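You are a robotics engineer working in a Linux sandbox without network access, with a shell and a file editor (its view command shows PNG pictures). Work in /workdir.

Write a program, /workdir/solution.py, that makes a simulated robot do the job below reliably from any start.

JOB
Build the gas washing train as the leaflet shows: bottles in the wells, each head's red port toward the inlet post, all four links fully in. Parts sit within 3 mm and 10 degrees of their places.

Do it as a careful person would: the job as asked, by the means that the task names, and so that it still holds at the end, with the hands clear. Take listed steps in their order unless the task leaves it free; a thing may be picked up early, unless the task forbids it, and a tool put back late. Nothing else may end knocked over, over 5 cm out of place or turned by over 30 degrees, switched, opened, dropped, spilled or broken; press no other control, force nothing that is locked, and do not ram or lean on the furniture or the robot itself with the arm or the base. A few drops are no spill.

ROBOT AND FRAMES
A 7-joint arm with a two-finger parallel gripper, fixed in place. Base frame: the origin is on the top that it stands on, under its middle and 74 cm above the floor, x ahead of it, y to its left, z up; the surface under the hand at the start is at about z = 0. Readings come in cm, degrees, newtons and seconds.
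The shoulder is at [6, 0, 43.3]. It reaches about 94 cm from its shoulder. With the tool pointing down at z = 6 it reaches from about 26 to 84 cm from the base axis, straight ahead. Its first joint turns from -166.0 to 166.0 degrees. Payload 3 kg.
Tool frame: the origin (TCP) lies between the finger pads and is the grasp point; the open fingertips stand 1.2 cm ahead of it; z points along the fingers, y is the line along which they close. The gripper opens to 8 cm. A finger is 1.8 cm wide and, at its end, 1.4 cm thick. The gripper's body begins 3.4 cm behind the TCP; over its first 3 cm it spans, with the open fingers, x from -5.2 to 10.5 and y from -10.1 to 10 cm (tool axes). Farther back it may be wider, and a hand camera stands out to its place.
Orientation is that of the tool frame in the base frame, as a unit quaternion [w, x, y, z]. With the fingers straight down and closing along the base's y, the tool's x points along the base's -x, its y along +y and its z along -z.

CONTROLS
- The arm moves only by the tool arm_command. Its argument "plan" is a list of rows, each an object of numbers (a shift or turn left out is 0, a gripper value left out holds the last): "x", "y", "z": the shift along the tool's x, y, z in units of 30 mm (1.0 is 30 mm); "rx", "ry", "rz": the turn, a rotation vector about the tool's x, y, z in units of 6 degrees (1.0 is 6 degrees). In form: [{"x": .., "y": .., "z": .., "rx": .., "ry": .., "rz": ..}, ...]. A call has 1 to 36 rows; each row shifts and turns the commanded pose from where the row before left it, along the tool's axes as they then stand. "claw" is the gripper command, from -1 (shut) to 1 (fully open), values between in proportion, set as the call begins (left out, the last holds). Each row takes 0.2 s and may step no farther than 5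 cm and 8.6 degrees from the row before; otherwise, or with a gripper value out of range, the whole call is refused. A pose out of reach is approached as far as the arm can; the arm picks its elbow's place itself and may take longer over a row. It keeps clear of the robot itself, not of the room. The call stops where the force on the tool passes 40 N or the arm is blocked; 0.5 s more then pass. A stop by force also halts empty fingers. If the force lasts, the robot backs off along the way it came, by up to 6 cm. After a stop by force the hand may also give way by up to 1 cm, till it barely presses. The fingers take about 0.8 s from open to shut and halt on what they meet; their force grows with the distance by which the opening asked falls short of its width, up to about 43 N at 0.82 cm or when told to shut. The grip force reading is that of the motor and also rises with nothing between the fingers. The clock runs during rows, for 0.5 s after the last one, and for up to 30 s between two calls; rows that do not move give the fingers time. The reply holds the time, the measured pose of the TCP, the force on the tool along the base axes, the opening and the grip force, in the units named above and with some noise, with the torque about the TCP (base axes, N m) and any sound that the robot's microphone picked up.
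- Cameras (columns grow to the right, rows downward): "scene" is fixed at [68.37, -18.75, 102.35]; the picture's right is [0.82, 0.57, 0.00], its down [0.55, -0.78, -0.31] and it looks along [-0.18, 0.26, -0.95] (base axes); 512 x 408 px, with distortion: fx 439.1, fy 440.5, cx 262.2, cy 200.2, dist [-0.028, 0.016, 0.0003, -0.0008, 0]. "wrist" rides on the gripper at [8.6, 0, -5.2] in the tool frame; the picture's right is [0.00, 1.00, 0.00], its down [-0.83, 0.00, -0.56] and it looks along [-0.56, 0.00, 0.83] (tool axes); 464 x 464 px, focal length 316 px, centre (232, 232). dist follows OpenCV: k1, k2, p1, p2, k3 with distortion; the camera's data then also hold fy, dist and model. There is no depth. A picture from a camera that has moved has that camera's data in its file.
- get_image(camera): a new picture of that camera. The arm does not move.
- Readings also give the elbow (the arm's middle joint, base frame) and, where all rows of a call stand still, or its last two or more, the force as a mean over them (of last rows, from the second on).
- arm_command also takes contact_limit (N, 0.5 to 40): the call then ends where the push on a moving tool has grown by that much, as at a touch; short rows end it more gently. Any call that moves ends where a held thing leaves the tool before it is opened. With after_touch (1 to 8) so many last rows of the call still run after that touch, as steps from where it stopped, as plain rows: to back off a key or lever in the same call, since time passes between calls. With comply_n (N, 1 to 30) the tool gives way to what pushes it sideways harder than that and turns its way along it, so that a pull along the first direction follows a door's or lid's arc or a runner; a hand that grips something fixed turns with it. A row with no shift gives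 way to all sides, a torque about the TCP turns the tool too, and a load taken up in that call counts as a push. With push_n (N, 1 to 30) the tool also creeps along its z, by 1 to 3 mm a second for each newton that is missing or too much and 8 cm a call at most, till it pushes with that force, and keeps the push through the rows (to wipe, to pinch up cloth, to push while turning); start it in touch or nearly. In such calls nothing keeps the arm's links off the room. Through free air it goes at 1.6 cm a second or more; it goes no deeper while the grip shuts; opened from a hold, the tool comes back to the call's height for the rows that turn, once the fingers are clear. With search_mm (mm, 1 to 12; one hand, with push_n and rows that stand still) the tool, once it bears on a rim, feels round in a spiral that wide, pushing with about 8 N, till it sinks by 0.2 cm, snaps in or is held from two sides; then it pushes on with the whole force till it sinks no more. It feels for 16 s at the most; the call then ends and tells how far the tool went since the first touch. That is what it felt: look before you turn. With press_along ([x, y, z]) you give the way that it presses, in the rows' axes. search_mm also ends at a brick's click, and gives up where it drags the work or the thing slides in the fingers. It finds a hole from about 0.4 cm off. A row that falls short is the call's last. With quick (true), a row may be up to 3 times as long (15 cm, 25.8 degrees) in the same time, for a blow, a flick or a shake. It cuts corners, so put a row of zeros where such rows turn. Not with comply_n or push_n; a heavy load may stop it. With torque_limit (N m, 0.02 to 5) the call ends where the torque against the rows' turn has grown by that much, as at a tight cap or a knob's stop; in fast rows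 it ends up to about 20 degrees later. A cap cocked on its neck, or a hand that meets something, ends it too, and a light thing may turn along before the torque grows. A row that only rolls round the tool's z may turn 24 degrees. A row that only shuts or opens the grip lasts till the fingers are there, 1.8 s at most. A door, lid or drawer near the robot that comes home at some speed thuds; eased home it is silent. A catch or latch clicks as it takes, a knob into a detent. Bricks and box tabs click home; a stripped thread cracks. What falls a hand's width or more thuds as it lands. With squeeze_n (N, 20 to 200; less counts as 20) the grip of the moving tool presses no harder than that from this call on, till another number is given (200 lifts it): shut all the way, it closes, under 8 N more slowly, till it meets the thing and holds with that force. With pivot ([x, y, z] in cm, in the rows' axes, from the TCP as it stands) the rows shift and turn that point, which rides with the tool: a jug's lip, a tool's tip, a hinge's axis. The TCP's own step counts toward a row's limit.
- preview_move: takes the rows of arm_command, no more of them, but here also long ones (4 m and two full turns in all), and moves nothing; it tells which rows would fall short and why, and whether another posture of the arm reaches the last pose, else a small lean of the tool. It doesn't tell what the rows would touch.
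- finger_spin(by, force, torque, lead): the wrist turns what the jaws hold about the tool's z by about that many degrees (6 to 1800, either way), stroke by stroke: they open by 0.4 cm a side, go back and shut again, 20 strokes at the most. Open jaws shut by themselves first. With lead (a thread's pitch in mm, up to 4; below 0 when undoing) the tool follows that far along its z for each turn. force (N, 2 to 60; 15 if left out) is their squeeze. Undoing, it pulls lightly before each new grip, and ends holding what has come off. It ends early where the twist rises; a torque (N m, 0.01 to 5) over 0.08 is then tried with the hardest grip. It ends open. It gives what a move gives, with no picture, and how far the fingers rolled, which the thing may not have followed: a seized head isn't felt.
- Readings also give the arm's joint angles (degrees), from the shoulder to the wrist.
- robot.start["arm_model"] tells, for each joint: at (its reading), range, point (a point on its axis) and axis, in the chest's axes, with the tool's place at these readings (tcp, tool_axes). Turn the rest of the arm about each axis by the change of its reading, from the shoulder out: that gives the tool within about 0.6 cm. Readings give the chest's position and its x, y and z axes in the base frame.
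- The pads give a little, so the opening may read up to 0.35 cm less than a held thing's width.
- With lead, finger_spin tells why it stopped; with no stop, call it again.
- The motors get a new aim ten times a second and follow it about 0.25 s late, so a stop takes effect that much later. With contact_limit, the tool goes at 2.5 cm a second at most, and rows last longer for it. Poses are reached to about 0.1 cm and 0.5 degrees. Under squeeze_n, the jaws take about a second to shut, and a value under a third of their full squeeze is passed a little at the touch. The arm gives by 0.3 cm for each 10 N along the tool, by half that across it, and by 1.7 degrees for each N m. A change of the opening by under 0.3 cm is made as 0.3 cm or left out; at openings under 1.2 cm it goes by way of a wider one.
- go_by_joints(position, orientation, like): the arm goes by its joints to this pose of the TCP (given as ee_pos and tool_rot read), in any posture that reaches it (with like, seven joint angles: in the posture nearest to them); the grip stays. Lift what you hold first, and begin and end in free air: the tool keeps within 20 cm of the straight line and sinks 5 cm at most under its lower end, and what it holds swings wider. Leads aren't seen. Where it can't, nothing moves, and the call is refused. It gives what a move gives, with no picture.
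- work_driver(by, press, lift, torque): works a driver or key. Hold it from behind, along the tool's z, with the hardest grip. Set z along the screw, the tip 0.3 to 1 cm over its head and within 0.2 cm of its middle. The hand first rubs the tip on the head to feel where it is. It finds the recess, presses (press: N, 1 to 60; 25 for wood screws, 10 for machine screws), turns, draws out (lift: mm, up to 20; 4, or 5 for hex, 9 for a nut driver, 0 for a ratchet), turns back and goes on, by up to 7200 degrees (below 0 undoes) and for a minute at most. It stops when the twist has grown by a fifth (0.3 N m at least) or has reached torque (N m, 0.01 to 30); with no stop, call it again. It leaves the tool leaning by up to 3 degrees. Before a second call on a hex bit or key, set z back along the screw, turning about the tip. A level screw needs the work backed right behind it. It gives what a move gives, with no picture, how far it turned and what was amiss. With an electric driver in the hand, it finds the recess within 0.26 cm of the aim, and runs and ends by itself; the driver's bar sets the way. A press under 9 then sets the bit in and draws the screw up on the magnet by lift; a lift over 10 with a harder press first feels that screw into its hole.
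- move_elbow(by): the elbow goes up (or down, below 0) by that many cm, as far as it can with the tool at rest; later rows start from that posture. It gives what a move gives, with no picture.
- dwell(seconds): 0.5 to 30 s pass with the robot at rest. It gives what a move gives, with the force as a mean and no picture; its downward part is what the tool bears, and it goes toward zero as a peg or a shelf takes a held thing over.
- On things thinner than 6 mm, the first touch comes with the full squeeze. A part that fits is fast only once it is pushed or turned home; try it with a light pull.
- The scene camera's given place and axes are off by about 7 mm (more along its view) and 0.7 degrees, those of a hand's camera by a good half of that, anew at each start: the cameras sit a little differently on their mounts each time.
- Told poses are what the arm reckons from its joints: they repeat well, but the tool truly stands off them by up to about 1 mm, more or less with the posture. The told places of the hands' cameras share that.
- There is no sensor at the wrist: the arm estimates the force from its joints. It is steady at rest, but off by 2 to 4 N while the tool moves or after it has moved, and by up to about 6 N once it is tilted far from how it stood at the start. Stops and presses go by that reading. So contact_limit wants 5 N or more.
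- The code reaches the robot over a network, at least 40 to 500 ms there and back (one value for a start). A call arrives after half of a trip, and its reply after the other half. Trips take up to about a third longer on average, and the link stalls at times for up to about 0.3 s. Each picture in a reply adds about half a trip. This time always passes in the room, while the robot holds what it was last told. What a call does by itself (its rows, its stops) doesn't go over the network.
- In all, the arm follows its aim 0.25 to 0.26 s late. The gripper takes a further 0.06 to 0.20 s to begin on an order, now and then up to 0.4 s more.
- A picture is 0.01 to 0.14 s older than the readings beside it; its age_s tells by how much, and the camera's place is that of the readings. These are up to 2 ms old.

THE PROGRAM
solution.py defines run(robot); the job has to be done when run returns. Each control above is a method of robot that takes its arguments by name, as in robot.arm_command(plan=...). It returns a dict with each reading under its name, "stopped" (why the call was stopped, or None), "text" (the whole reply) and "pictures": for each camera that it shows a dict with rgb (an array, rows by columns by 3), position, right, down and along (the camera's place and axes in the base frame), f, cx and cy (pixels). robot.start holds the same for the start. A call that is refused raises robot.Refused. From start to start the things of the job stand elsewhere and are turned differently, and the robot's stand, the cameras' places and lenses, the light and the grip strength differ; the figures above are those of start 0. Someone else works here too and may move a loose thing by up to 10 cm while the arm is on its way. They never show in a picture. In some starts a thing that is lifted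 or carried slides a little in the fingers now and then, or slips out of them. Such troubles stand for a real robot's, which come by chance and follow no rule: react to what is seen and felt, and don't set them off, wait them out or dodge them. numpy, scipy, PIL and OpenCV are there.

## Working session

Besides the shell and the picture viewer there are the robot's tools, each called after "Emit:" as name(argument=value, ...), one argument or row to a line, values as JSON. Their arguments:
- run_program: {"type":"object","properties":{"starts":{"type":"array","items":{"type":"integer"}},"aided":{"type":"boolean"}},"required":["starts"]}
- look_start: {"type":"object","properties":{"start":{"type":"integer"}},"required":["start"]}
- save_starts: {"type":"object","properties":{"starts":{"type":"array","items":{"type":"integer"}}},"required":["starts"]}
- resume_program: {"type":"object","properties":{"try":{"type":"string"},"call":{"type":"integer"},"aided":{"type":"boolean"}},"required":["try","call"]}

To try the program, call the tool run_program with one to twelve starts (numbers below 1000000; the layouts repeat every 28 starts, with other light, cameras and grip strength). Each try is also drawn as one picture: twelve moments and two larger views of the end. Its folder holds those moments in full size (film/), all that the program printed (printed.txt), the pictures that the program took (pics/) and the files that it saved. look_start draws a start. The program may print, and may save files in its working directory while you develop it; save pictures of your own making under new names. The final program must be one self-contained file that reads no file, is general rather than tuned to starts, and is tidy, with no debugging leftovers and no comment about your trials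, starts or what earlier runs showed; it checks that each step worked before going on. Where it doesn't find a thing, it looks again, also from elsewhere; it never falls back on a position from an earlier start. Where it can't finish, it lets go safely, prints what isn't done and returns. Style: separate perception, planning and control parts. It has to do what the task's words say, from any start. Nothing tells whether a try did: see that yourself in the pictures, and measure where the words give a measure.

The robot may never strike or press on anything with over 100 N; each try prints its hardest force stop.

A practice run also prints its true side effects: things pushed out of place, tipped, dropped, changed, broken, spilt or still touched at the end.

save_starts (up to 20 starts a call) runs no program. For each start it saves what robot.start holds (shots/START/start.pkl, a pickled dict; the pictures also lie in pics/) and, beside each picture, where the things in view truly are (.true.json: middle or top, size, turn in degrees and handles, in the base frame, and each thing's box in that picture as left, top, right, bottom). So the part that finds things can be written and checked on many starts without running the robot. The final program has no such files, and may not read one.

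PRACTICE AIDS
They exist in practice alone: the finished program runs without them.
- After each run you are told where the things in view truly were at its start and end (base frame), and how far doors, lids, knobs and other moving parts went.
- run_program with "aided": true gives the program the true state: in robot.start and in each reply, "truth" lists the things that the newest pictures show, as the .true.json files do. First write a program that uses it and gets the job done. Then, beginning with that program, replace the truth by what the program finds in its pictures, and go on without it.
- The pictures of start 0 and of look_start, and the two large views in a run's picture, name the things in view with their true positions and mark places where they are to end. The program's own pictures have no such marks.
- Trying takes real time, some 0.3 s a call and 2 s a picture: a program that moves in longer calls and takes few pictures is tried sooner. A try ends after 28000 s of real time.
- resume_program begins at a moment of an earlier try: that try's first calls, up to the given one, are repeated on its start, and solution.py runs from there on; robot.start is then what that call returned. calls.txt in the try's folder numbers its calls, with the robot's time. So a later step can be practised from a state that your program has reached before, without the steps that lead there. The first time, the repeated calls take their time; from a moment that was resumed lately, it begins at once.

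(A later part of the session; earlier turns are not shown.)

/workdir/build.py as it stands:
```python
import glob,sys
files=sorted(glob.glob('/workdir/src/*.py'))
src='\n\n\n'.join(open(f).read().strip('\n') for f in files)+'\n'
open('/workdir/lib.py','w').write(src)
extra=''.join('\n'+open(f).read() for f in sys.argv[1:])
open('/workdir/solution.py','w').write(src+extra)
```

View /workdir/runs/032_start303/film.png

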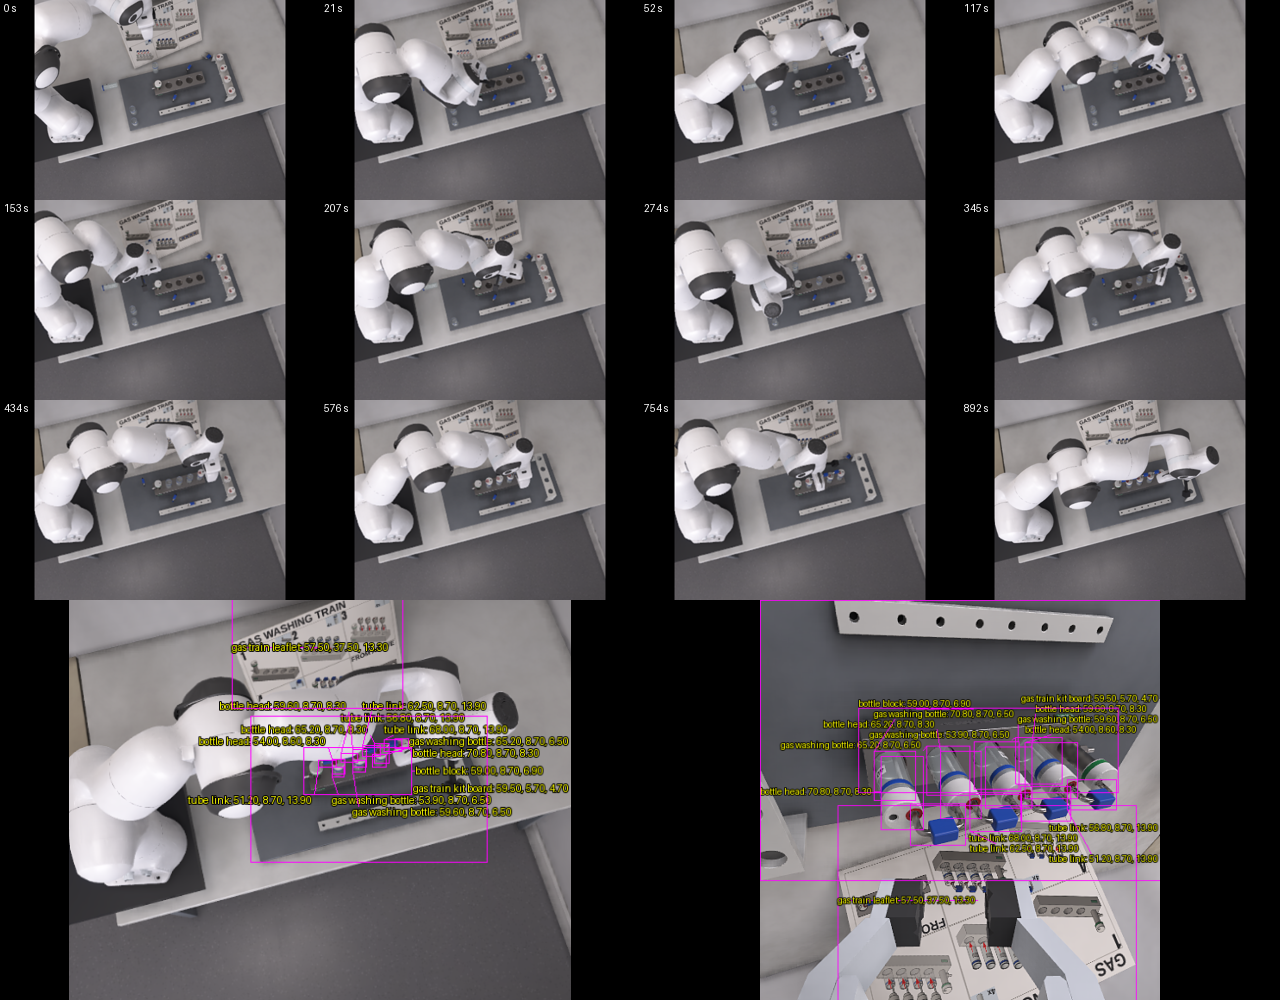

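```bash
cd /workdir && grep -l Traceback runs/02[6-9]*/dev.txt runs/03*/dev.txt; python3 build.py && cp -r src src_v033 && wc -l solution.py && grep -n -E "open\(|pickle|truth|print\(|import " solution.py; grep -n "#" solution.py | grep -v "=====" | cut -c1-170; python3 -m pyflakes solution.py 2>&1 | head
```

```text
2552 solution.py
6:import copy
7:import functools
8:import itertools
9:from dataclasses import dataclass, replace
11:import cv2
12:import numpy as np
13:from scipy.ndimage import correlate1d, map_coordinates
14:from scipy.optimize import least_squares
15:from scipy.spatial.transform import Rotation
898:    def is_print(self, leaflet):
956:    return [spot for spot in spots if scene.leaflet is None or not spot.is_print(scene.leaflet)]
2494:                print(f"{trouble}; trying again")
2539:                print(f"{trouble}; looking again")
2547:        print("The gas washing train is built.")
2549:        print("Nothing is done: the kit was not found.")
2552:        print("Not done:", ", ".join(left) or "the last check")
18:# Model: frames and the dimensions of the kit
24:# Kit frame: on the table under the second well, x along the wells away from the inlet post.
33:# Bottle frame: in the middle of its foot, z toward the mouth.
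35:# Head frame: in the middle of its top face, z up, the red port toward -x.
38:# Link frame: midway between the tips of its legs, x along the bridge, z toward the blue grip.
42:# The leaflet leans backward. Its frame: in the middle of its lower edge, y toward its back.
130:    level: bool = False  # it is known to stand or lie on something level
259:        self.suspects = []  # points where something unknown was glimpsed
325:# Perception
667:# How far a fit lets a part be off: along three axes in cm, and about them in degrees.
792:    if kind == "bottle":  # pictures don't tell how it is turned about its axis, so that stays as it was
1083:# Planning: kinematics, collisions, paths, viewpoints and grasps
1087:# Balls round the forearm, which curves to one side: how far behind the wrist, how far aside, and the radius.
1102:        self.low[3] = max(self.low[3], 26.0)  # the elbow is not to pass its stretched position
1278:BEND = 2.0  # the height from which the hand's way up from a part is vertical
1279:BLOCKED = 50.0  # costs from here on stand for what can't be done
1326:        self.shunned = []  # postures that the arm could not get to
1395:        costs += 3 * (np.linalg.norm(tools[:, :2, 3], axis=1) < 25)  # there the hand comes too near the robot
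1414:STRAIGHT = {"bottle": 4.5, "head": 8.0, "link": 3.5}  # how far a part is lifted or lowered in a straight line
1415:MIDDLE = {"bottle": BOTTLE_HEIGHT / 2, "head": -HEAD_LENGTH / 3, "link": 2.3}  # along a part's z axis
1425:    exact: bool = True  # the part stays as it is while the fingers shut
1434:    slant: float = 0.0  # of the way's last stretch
1436:    low_way: list = None  # the tool's poses, if it comes close over the board from where it took the part
1583:    askew: float  # by how many degrees the fingers may be off; the part then turns as they shut
1717:FALL_COST = 7.0  # of a high way with a weak hold
1789:            more = 2.5 + 2 * FALL_COST * (part.tilt > 150)  # one that is upside down would stay so
1874:        costs += np.maximum(22 - (outline[..., 1].mean(1) - TABLE_EDGE_Y), 0) / 4  # from there it could fall off
1986:# Control
2083:# Where the hand's camera stands and what it aims at, in the kit's frame; for some, the way the fingers face.
2092:# The same in the base frame, for when the kit has not been found.
2102:        self.evidence = {}  # for each part, the views taken since it last moved
2103:        self.studied = []  # points that close-ups were taken of
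2104:        self.alarms = []  # points where something unknown has been glimpsed before
2294:ENTRY = {"bottle": BLOCK_TOP - WELL_FLOOR, "head": 1.3, "link": PORT_DEPTH}  # how deep a part goes into its seat
2382:        off[1, 3] = 0  # the fingers bring the part to their middle
2427:            if kind == "head":  # its dip tube is off the middle and goes in first
2457:        if not self.grasp.exact:  # the fingertips may rest on the board, and must not scrape over it as they open
python3.13: No module named pyflakes
```

```bash
cd /workdir && cat src/b1_view.py src/b2_fit.py src/c1_kin.py
```

```text
# ======================================================================================
# Perception
# ======================================================================================


def camera_pose(picture):
    axes = Rotation.from_matrix(np.c_[picture["right"], picture["down"], picture["along"]])
    return pose(picture["position"], axes.as_matrix())


class View:
    """A picture, its camera, and the colour channels that the searches use."""

    def __init__(self, picture, told=None):
        self.told = camera_pose(picture) if told is None else told
        self.correct(np.zeros(6))
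        self.focal = np.array([picture["f"], picture.get("fy", picture["f"])])
        self.centre = np.array([picture["cx"], picture["cy"]])
        self.distortion = picture.get("dist")
        rgb = cv2.GaussianBlur(np.asarray(picture["rgb"], np.float32), (0, 0), 0.6)
        self.size = np.array(rgb.shape[1::-1])
        bright = rgb[rgb.mean(2) > np.percentile(rgb.mean(2), 70)]
        tint = np.median(bright / bright.mean(1, keepdims=True), axis=0)
        red, green, blue = cv2.split(rgb / tint.astype(np.float32))
        self.grey = np.log((red + green + blue) / 3 + 12)
        self.light = (red + green + blue) / 3 / np.median(bright)
        self.blue_mask = np.clip(6 * (blue - np.maximum(red, green)) / (blue + 25) - 0.4, 0, 1)
        self.red_mask = np.clip(6 * (red - np.maximum(green, blue)) / (red + 25) - 0.5, 0, 1)
        self.blue_edge = (blue - (red + green) / 2) / np.median(bright)
        self.red_edge = (red - (green + blue) / 2) / np.median(bright)
        self.busy = np.clip(np.hypot(*np.gradient(self.grey)), 0, 0.08) / 0.08
        self.hidden = np.zeros(self.grey.shape, np.uint8)

    def correct(self, error):
        """Applies the camera's error on its mount: a shift and a turn in its own axes."""
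        self.pose = self.told @ nudge(error)
        self.eye = self.pose[:3, 3]

    def project(self, points, camera=None):
        camera = self.pose if camera is None else camera
        local = (np.asarray(points, float) - camera[:3, 3]) @ camera[:3, :3]
        flat = local[..., :2] / np.maximum(local[..., 2:], 0.5)
        if self.distortion is not None:
            k1, k2, p1, p2, k3 = self.distortion
            x, y = np.clip(flat[..., 0], -1.2, 1.2), np.clip(flat[..., 1], -1.2, 1.2)
            r = x * x + y * y
            gain = 1 + r * (k1 + r * (k2 + r * k3))
            flat = np.stack([x * gain + 2 * p1 * x * y + p2 * (r + 2 * x * x),
                             y * gain + p1 * (r + 2 * y * y) + 2 * p2 * x * y], -1)
        return np.where(local[..., 2:] > 0.5, flat * self.focal + self.centre, -1000.0)

    def ray(self, pixels):
        flat = (np.asarray(pixels, float) - self.centre) / self.focal
        return unit(np.concatenate([flat, np.ones(flat.shape[:-1] + (1,))], -1) @ self.pose[:3, :3].T)

    def scale(self, point):
        """Pixels per cm at a point."""
        return self.focal[0] / max((point - self.eye) @ self.pose[:3, 2], 1.0)

    def covers(self, pixels):
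        return ((pixels > 2) & (pixels < self.size - 3)).all(-1)

    def shows(self, pixels):
        inside = self.covers(pixels)
        index = np.where(inside[..., None], np.rint(pixels), 0).astype(int)
        return inside & (self.hidden[index[..., 1], index[..., 0]] == 0)

    def sees(self, points, solids):
        """Which points are in the picture with nothing in front of them."""
        result = self.shows(self.project(points))
        for solid in solids:
            result &= ~solid.hides(self.eye, points)
        return result

    def without_fingers(self):
        """The view for what lies between the fingers, which they can't hide."""
        view = copy.copy(self)
        view.hidden = np.zeros_like(self.hidden)
        return view

    def hide(self, points):
        """Marks the convex outline of the points as hidden."""
        cv2.fillConvexPoly(self.hidden, cv2.convexHull(np.rint(self.project(points)).astype(np.int32)), 1)


class HandCamera:
    """Turns pictures from the hand's camera into views that agree with the arm's readings."""

    def __init__(self, picture, tool):
        self.mount = inverse(tool) @ camera_pose(picture)
        self.error = None

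    def view(self, picture, position, opening):
        tool = pose(position, camera_pose(picture)[:3, :3] @ self.mount[:3, :3].T)
        view = View(picture, tool @ self.mount)
        view.tool, slack = tool, 0.5
        if self.error is not None:
            view.correct(self.error)
            slack = 0.1
        for side, (near, far) in itertools.product((-1, 1), ((0, 4), (4, 8))):
            profile = ((-slack, 1.2), (1.4 + slack, 1.2), (-slack, -0.7), (1.5 + slack, -0.7),
                       (0.5 - slack, -0.6), (2.0 + slack, -0.6), (0.8 - slack, -3.4), (2.8 + slack, -2.3))[near:far]
            view.hide(carry(tool, [(x, side * (opening / 2 + y), z + slack)
                                   for x in (-0.95 - slack, 0.95 + slack) for y, z in profile]))
        return view


def disc(radius):
    return cv2.getStructuringElement(cv2.MORPH_ELLIPSE, (2 * int(np.ceil(radius)) + 1,) * 2)


def sample(image, pixels):
    return map_coordinates(image, [pixels[..., 1], pixels[..., 0]], order=1, mode="nearest")


def evidence(views, images, frames, points):
    """For each frame, the mean of the images at its points, summed over the views."""
    placed = np.asarray(points, float) @ frames[:, :3, :3].transpose(0, 2, 1) + frames[:, None, :3, 3]
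    total = np.zeros(len(frames))
    for view, image in zip(views, images):
        pixels = view.project(placed)
        total += (sample(image, pixels) * view.shows(pixels)).mean(1)
    return total


def frames_around(frame, xs, ys, yaws):
    shifts = np.array([shift(x, y) for x in xs for y in ys])
    return (frame @ shifts[:, None] @ np.array([turn("z", yaw) for yaw in yaws])).reshape(-1, 4, 4)


def spread(image, pixels):
    """The image's bright spots, widened for a coarse search."""
    return cv2.GaussianBlur(cv2.dilate(image, np.ones((3, 3))), (0, 0), pixels)


def find_leaflet(views, kit):
    """The leaflet's frame from the blue links printed on it, or None."""
    prints = carry(turn("x", LEAFLET_SLOPE), np.c_[LEAFLET_PRINTS, np.zeros(len(LEAFLET_PRINTS))])
    frame = kit @ shift(3, 20)
    views = [v for v in views if v.shows(v.project(carry(frame, prints))).any()]
    for extent, step, blur in (((20, 12, 30), (0.7, 0.6, 2.5), 3.0), ((1.2, 1, 4), (0.15, 0.1, 0.5), 1.5)):
        frames = frames_around(frame, *(np.arange(-e, e + 0.01, s) for e, s in zip(extent, step)))
        score = evidence(views, [spread(v.blue_mask, blur) for v in views], frames, prints)
        frame = frames[score.argmax()]
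    return frame if score.max() > 0.8 else None


def map_from_above(view, image, xs, ys, z):
    """The image as it would look on the level plane at height z, and where that is in view."""
    grid = np.stack(np.broadcast_arrays(xs[None, :], ys[:, None], z), -1)
    pixels = view.project(grid)
    return sample(image, pixels).astype(np.float32), view.shows(pixels)


def find_kit(views):
    """The kit's frame to a cm or two: a dark board with a light strip and a row of red ports."""
    cell = 0.5
    xs, ys = np.arange(-30, 125, cell), np.arange(-110, 110, cell)
    contrast, ports, seen = (np.zeros((len(ys), len(xs)), np.float32) for _ in range(3))
    for view in views:
        grey, visible = map_from_above(view, view.grey, xs, ys, 1.5)
        red, red_visible = map_from_above(view, 0.15 * view.red_mask, xs, ys, RACK_TOP + HEAD_HEIGHT)
        contrast += np.clip(grey - cv2.GaussianBlur(grey, (0, 0), 3 / cell), -0.15, 0.15) * visible
        ports += cv2.GaussianBlur(cv2.dilate(red * red_visible, np.ones((3, 3))), (0, 0), 0.6 / cell)
        seen += visible
    contrast, ports = contrast / np.maximum(seen, 1), ports / np.maximum(seen, 1)
    v, u = np.mgrid[-80:81, -80:81] * cell
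    best = (-np.inf, None)
    for yaw in range(0, 360, 2):
        x, y = (np.stack([u, v], -1) @ turn("z", yaw)[:2, :2]).transpose(2, 0, 1)
        outside = np.maximum(np.abs(x - BOARD_MIDDLE[0]) - BOARD_HALF[0], np.abs(y - BOARD_MIDDLE[1]) - BOARD_HALF[1])
        off_strip = np.maximum(np.abs(x) - STRIP_HALF[0], np.abs(y - STRIP_Y) - STRIP_HALF[1])
        dots = sum(np.hypot(x - RACK_X + 0.8, y - rack_y) < 0.6 for rack_y in RACK_Y) * 1.0
        shape = sum(sign * zone / zone.sum() for sign, zone in (
            (1, np.abs(outside - 1) < 0.8), (-1, np.abs(outside + 1) < 0.8),
            (1, off_strip < 0), (-1, np.abs(off_strip - 1.2) < 0.8)))
        score = (cv2.filter2D(contrast, -1, shape.astype(np.float32), borderType=cv2.BORDER_CONSTANT)
                 + cv2.filter2D(ports, -1, (dots / dots.sum()).astype(np.float32), borderType=cv2.BORDER_CONSTANT))
        _, value, _, (column, row) = cv2.minMaxLoc(score)
        if value > best[0]:
            best = (value, shift(xs[column], ys[row]) @ turn("z", yaw))
    return best


@dataclass
class Outline:
    """Points of a model's outline, and where a picture shows that outline."""
    view: View
    points: np.ndarray
    normals: np.ndarray
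    pixels: np.ndarray
    sought: int

    def misfit(self, frame, camera=None):
        return ((self.view.project(carry(frame, self.points), camera) - self.pixels) * self.normals).sum(1)


def outline_normals(view, frame, points, tangents, outward):
    """The pixels of model points, and the outline's outward normals in the picture."""
    pixels = view.project(carry(frame, points))
    along = unit(view.project(carry(frame, points + 0.01 * tangents)) - pixels)
    normals = np.c_[along[:, 1], -along[:, 0]]
    side = ((view.project(carry(frame, points + 0.01 * outward)) - pixels) * normals).sum(1)
    return pixels, normals * np.where(side < 0, -1, 1)[:, None]


def trace_outline(view, image, frame, curve, reach, pattern, least, solids=()):
    """Searches across a curve (points, tangents, outward) for a pattern in the image.

    The pattern is "rise" or "fall" (going outward), "step" (either), or a stripe's width in pixels.
    """
    shown = view.sees(carry(frame, curve[0]), solids)
    points = curve[0][shown]
    pixels, normals = outline_normals(view, frame, *(column[shown] for column in curve))
    if isinstance(pattern, str):
        kernel = np.array([-0.5, -0.5, 0, 0.5, 0.5]) * (-1 if pattern == "fall" else 1)
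    else:
        inner, outer = 2 * int(max(pattern, 2)) + 1, 4 + int(pattern / 3)
        kernel = np.r_[np.full(outer, -0.5 / outer), np.full(inner, 1 / inner), np.full(outer, -0.5 / outer)]
    steps, rim = int(2 * reach), len(kernel) // 2
    offsets = np.arange(-steps - rim, steps + rim + 1) / 2
    profile = sample(image, pixels[:, None] + normals[:, None] * offsets[None, :, None])
    response, offsets = correlate1d(profile, kernel, axis=1)[:, rim:-rim], offsets[rim:-rim]
    if pattern == "step":
        response = np.abs(response)
    best = (response * (1 - 0.4 * (offsets / reach) ** 2)).argmax(1).clip(1, len(offsets) - 2)
    before, peak, after = (response[np.arange(len(best)), best + i] for i in (-1, 0, 1))
    fine = offsets[best] + 0.5 * np.clip((after - before) / np.maximum(4 * peak - 2 * (before + after), 1e-6), -1, 1)
    found = peak > least
    return Outline(view, points[found], normals[found], (pixels + normals * fine[:, None])[found], len(points))


def ring(radius, centre=(0, 0, 0), count=24):
    spokes = circle(1.0, count)
    return spokes * radius + centre, np.cross(UP, spokes), spokes


def joined(curves):
    return tuple(np.concatenate(column) for column in zip(*curves))


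def flanks(view, frame, radius, heights, x=0.0):
    """The two straight sides of the outline of a cylinder along the frame's z."""
    eye = (carry(inverse(frame), view.eye) - [x, 0, 0]) * [1, 1, 0]
    cosine = min(radius / max(np.linalg.norm(eye), 1e-6), 1.0)
    curves = []
    for side in (-1, 1):
        out = unit(eye) * cosine + side * np.cross(UP, unit(eye)) * np.sqrt(1 - cosine ** 2)
        points = np.outer(heights, UP) + out * radius + [x, 0, 0]
        curves.append((points, np.tile(UP, (len(points), 1)), np.tile(out, (len(points), 1))))
    return joined(curves)


def fit_pose(frame, tracer, reaches, freedom, pivot):
    """Fits a frame to the outlines that tracer(frame, reach) finds, for each reach in turn.

    freedom: how far the frame is expected to be off along and about the axes of the frame `pivot`.
    """
    back, freedom = inverse(pivot) @ frame, np.asarray(freedom, float)
    free, values = np.flatnonzero(freedom), np.zeros(6)

    def placed(x):
        values[free] = x
        return pivot @ nudge(values) @ back

    def misfit(x):
        candidate = placed(x)
        return np.concatenate([o.misfit(candidate) for o in outlines] + [x / freedom[free]])

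    x, outlines = np.zeros(len(free)), []
    for reach in reaches:
        outlines = tracer(frame, reach)
        if sum(len(o.points) for o in outlines) < 8:
            break
        for _ in range(3):
            errors = misfit(x)
            slopes = np.array([(misfit(x + step) - errors) / step.sum() for step in np.diag(freedom[free] * 1e-3)]).T
            weights = 1 / np.sqrt(1 + (errors / max(0.7, reach / 3)) ** 2)
            weights[-len(free):] = 1
            x = x - np.linalg.lstsq(slopes * weights[:, None], errors * weights, rcond=None)[0]
        frame = placed(x)
    return frame


def kit_outlines(view, kit, reach):
    """The strip's holes, the wells and the inlet post's top in a picture."""
    holes = joined([ring(STRIP_HOLE_RADIUS, (x, STRIP_Y, STRIP_TOP), 12) for x in STRIP_HOLES])
    wells = joined([ring(WELL_RADIUS, (x, 0, BLOCK_TOP), 16) for x in WELL_X])
    return [trace_outline(view, view.light, kit, holes, reach, "rise", 0.08),
            trace_outline(view, view.light, kit, wells, reach, "step", 0.025),
            trace_outline(view, view.light, kit, top_rim(view, kit, (POST_X, 0, TRAIN_TOP)), reach, "fall", 0.08)]


def top_rim(view, frame, centre):
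    """The far half of a head's top edge, which stands out against what lies behind it."""
    points, tangents, spokes = ring(HEAD_RADIUS - 0.02, centre - 0.04 * UP, 36)
    far = (unit(carry(inverse(frame), view.eye) - points) * spokes).sum(1) < 0
    return points[far], tangents[far], spokes[far]


def match_strip(view, kit):
    """The kit's frame as this picture alone puts the strip's holes, or None if it shows too few."""
    holes = np.array([(x, STRIP_Y, STRIP_TOP) for x in STRIP_HOLES])
    holes = holes[view.shows(view.project(carry(kit, holes)))]
    if len(holes) < 4:
        return None
    steps = np.arange(-1.4, 1.41, 0.1)
    frames = [kit @ shift(x, y + STRIP_Y) @ turn("z", yaw) @ shift(y=-STRIP_Y)
              for x in steps for y in steps for yaw in np.arange(-2, 2.1, 0.5)]
    probe = holes[:, None] + np.r_[[[0, 0, 0]], circle(0.65, 6)]
    grey = sample(view.grey, view.project(np.array([carry(frame, probe) for frame in frames])))
    depth = np.clip(grey[..., 1:].min(-1) - grey[..., 0], 0, 1.2).sum(1)
    return frames[depth.argmax()] if depth.max() > 1.5 else None


def calibrate(views, kit):
    """Fits the kit's frame and the error of the hand camera's mount together, to pictures from many sides."""
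    holes = np.array([(x, STRIP_Y, STRIP_TOP) for x in STRIP_HOLES])
    outlines = []
    for view in views:
        matched = match_strip(view, kit)
        if matched is not None:
            pixels = view.project(carry(matched, holes))
            shown = view.shows(pixels)
            outlines += [Outline(view, holes[shown], np.tile(n, (shown.sum(), 1)), pixels[shown], 0) for n in np.eye(2)]
    if len(outlines) < 6:
        return None, None

    def misfit(x):
        frame, mount = kit @ nudge(x[6:]), nudge(x[:6])
        expected = x / [0.5, 0.5, 0.5, 0.5, 0.5, 0.5, 2, 2, 0.03, 0.01, 0.01, 2]
        return np.concatenate([o.misfit(frame, o.view.told @ mount) for o in outlines] + [expected])

    x = np.zeros(12)
    for reach in (0, 4, 2.5, 2):
        if reach:
            outlines = [o for view in views for o in kit_outlines(view, kit @ nudge(x[6:]), reach)]
        x = least_squares(misfit, x, loss="cauchy", f_scale=0.6 if reach else 3.0).x
        for view in views:
            view.correct(x[:6])
    return kit @ nudge(x[6:] * [1, 1, 1, 0, 0, 1]), x[:6]
# ======================================================================================
# Planning: kinematics, collisions, paths, viewpoints and grasps
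# ======================================================================================

ARM_LENGTH, WRIST_OFFSET, WRIST_TO_TCP = 71.9, 8.8, 21.0
# Balls round the forearm, which curves to one side: how far behind the wrist, how far aside, and the radius.
FOREARM = ((0, 0, 5.9), (0, 4, 5.3), (0, 8.2, 6.2), (8, 8.5, 6.0), (15, 5, 6.2), (21, 1, 6.3),
           (28, 0, 6.8), (35, 0, 7.5))
FINGERS_DOWN = turn("y", 180)
CAMERA_IN_TOOL = pose((8.6, 0, -5.2), np.c_[[0, 1, 0], unit([-0.826, 0, -0.5636]), unit([-0.5636, 0, 0.826])])


class Kinematics:
    """Forward and inverse kinematics for batches of poses, from the robot's own arm model."""

    def __init__(self, start):
        model = start["arm_model"]
        chest = pose(start["chest position"], np.array(start["chest axes"]).T)
        self.zero = np.array(model["at"], float)
        self.low, self.high = np.array(model["range"], float).T
        self.low[3] = max(self.low[3], 26.0)  # the elbow is not to pass its stretched position
        self.points = carry(chest, model["point"])
        self.axes = unit(np.array(model["axis"]) @ chest[:3, :3].T)
        self.tool = chest @ pose(model["tcp"], Rotation.from_matrix(np.array(model["tool_axes"]).T).as_matrix())
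        self.shoulder = self.points[0]
        self.cross = np.array([np.cross(np.eye(3), axis) for axis in self.axes])

    def forward(self, joints):
        """Tool poses, and a point and the direction of each joint's axis."""
        angles = np.radians(np.atleast_2d(joints) - self.zero)
        count = len(angles)
        spin, place = np.tile(np.eye(3), (count, 1, 1)), np.zeros((count, 3))
        points, axes = np.empty((count, 7, 3)), np.empty((count, 7, 3))
        for i, k in enumerate(self.cross):
            points[:, i], axes[:, i] = spin @ self.points[i] + place, spin @ self.axes[i]
            angle = angles[:, i, None, None]
            spin = spin @ (np.eye(3) + np.sin(angle) * k + (1 - np.cos(angle)) * (k @ k))
            place = points[:, i] - spin @ self.points[i]
        tools = np.tile(np.eye(4), (count, 1, 1))
        tools[:, :3, :3] = spin @ self.tool[:3, :3]
        tools[:, :3, 3] = spin @ self.tool[:3, 3] + place
        return tools, points, axes

    def follow(self, targets, joints, rounds=25, settle=0):
        """Joint angles for the targets, starting at joints, and which targets were reached.

        During the first `settle` rounds the posture also drifts to where it is least strained.
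        """
        joints = np.array(joints, float)
        for step in range(rounds + 1):
            tools, points, axes = self.forward(joints)
            spin = Rotation.from_matrix(targets[:, :3, :3] @ tools[:, :3, :3].transpose(0, 2, 1)).as_rotvec()
            error = np.c_[targets[:, :3, 3] - tools[:, :3, 3], 30 * spin]
            size = np.linalg.norm(error, axis=1)
            if step == rounds or (step >= settle and size.max() < 0.02):
                break
            lever = np.cross(axes, tools[:, None, :3, 3] - points)
            jacobian = np.concatenate([lever, 30 * axes], 2).transpose(0, 2, 1)
            drift = -0.1 * np.clip(self.strain_slope(joints), -1.5, 1.5) * (step < settle)
            error -= (jacobian @ drift[..., None])[..., 0]
            damping = (0.3 + 0.8 * size)[:, None, None] * np.eye(6)
            push = np.linalg.solve(jacobian @ jacobian.transpose(0, 2, 1) + damping, error[..., None])
            change = (jacobian.transpose(0, 2, 1) @ push)[..., 0] + drift
            change *= np.minimum(1, 0.4 / (np.abs(change).max(1, keepdims=True) + 1e-9))
            joints = np.clip(joints + np.degrees(change), self.low + 3, self.high - 3)
        return joints, size < 0.1

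    def strain_terms(self, joints):
        near_limit = np.maximum(0, 1 - np.minimum(joints - self.low, self.high - joints) / 25) ** 2
        far = (joints / 100) ** 2
        return near_limit + far * [0, 0, 1.0, 0, 0.3, 0, 0] + far ** 2 * [0.3, 0, 3.0, 0, 0, 0, 0]

    def strain_slope(self, joints):
        return (self.strain_terms(joints + 0.5) - self.strain_terms(joints - 0.5)) * 57.3

    def strain(self, joints):
        return self.strain_terms(joints).sum(-1)

    def wrists(self, tools):
        """For each tool pose, the place of the wrist that is nearest to the shoulder, and the wrist's axis."""
        along = tools[:, :3, 2]
        back = self.shoulder - tools[:, :3, 3]
        sideways = unit(back - (back * along).sum(1, keepdims=True) * along)
        return tools[:, :3, 3] - WRIST_TO_TCP * along + WRIST_OFFSET * sideways, np.cross(along, sideways)

    def spare_reach(self, tools):
        """How much farther the wrist could get from the shoulder than each tool pose needs."""
        return ARM_LENGTH - np.linalg.norm(self.wrists(tools)[0] - self.shoulder, axis=1)

    def wrist_room(self, solids, tools):
        """For each tool pose, roughly the distance of the wrist from the solids."""
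        wrists, axes = self.wrists(tools)
        return np.min([solid.distance(wrists + aside * axes) - radius
                       for solid in solids for back, aside, radius in FOREARM if back == 0], axis=0)

    def seeds(self, targets, swivel, twist, lap):
        """First guesses for the targets, with the elbow swivelled and the forearm twisted so far."""
        bearing = np.degrees(np.arctan2(*(targets[:, :2, 3] - self.shoulder[:2]).T[::-1]))
        joints = np.tile([0.0, 25.0, swivel, 120.0, twist, 30.0, 0.0], (len(targets), 1))
        joints[:, 0] = bearing - 0.7 * swivel
        tools = self.forward(joints)[0]
        across = np.einsum("nij,ni->nj", tools[:, :3, :2], targets[:, :3, 0])
        sense = np.sign(self.axes[6] @ self.tool[:3, 2])
        middle = (self.low[6] + self.high[6]) / 2 + lap
        roll = (sense * np.degrees(np.arctan2(across[:, 1], across[:, 0])) - middle + 180) % 360 - 180 + middle
        joints[:, 6] = roll
        return np.clip(joints, self.low + 5, self.high - 5)

    def postures(self, targets, thorough=True):
        """For each target a list of postures that reach it, the least strained first."""
        targets = np.asarray(targets)
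        result = [[] for _ in targets]
        usual = [(0, 0), (0, 75), (0, -75)]
        unusual = [(side * swivel, twist) for side in (-1, 1) for swivel in (35, 75) for twist in (-130, -60, 60, 130)]
        for bends in (usual, unusual) if thorough else (usual,):
            wanted = [i for i, found in enumerate(result) if not found]
            if not wanted:
                break
            seeds = [self.seeds(targets[wanted], *bend, lap) for bend in bends for lap in (-45, 45)]
            joints, reached = self.follow(np.tile(targets[wanted], (len(seeds), 1, 1)), np.concatenate(seeds), 50, 26)
            joints, reached = joints.reshape(len(seeds), -1, 7), reached.reshape(len(seeds), -1)
            for column, i in enumerate(wanted):
                for q in sorted(joints[reached[:, column], column], key=self.strain):
                    if all(np.abs(q - other).max() > 25 for other in result[i]):
                        result[i].append(q)
        return result

    def arm_balls(self, joints):
        """Centres and radii of balls that cover the elbow, the forearm and the wrist."""
        _, points, axes = self.forward(joints)
        elbow = [points[:, 3] + side * 5.5 * axes[:, 3] for side in (-1, 1)]
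        forearm = [points[:, 5] - back * axes[:, 4] + aside * axes[:, 5] for back, aside, _ in FOREARM]
        return np.stack(elbow + forearm, 1), np.r_[7.8, 7.8, np.array(FOREARM)[:, 2]]
```

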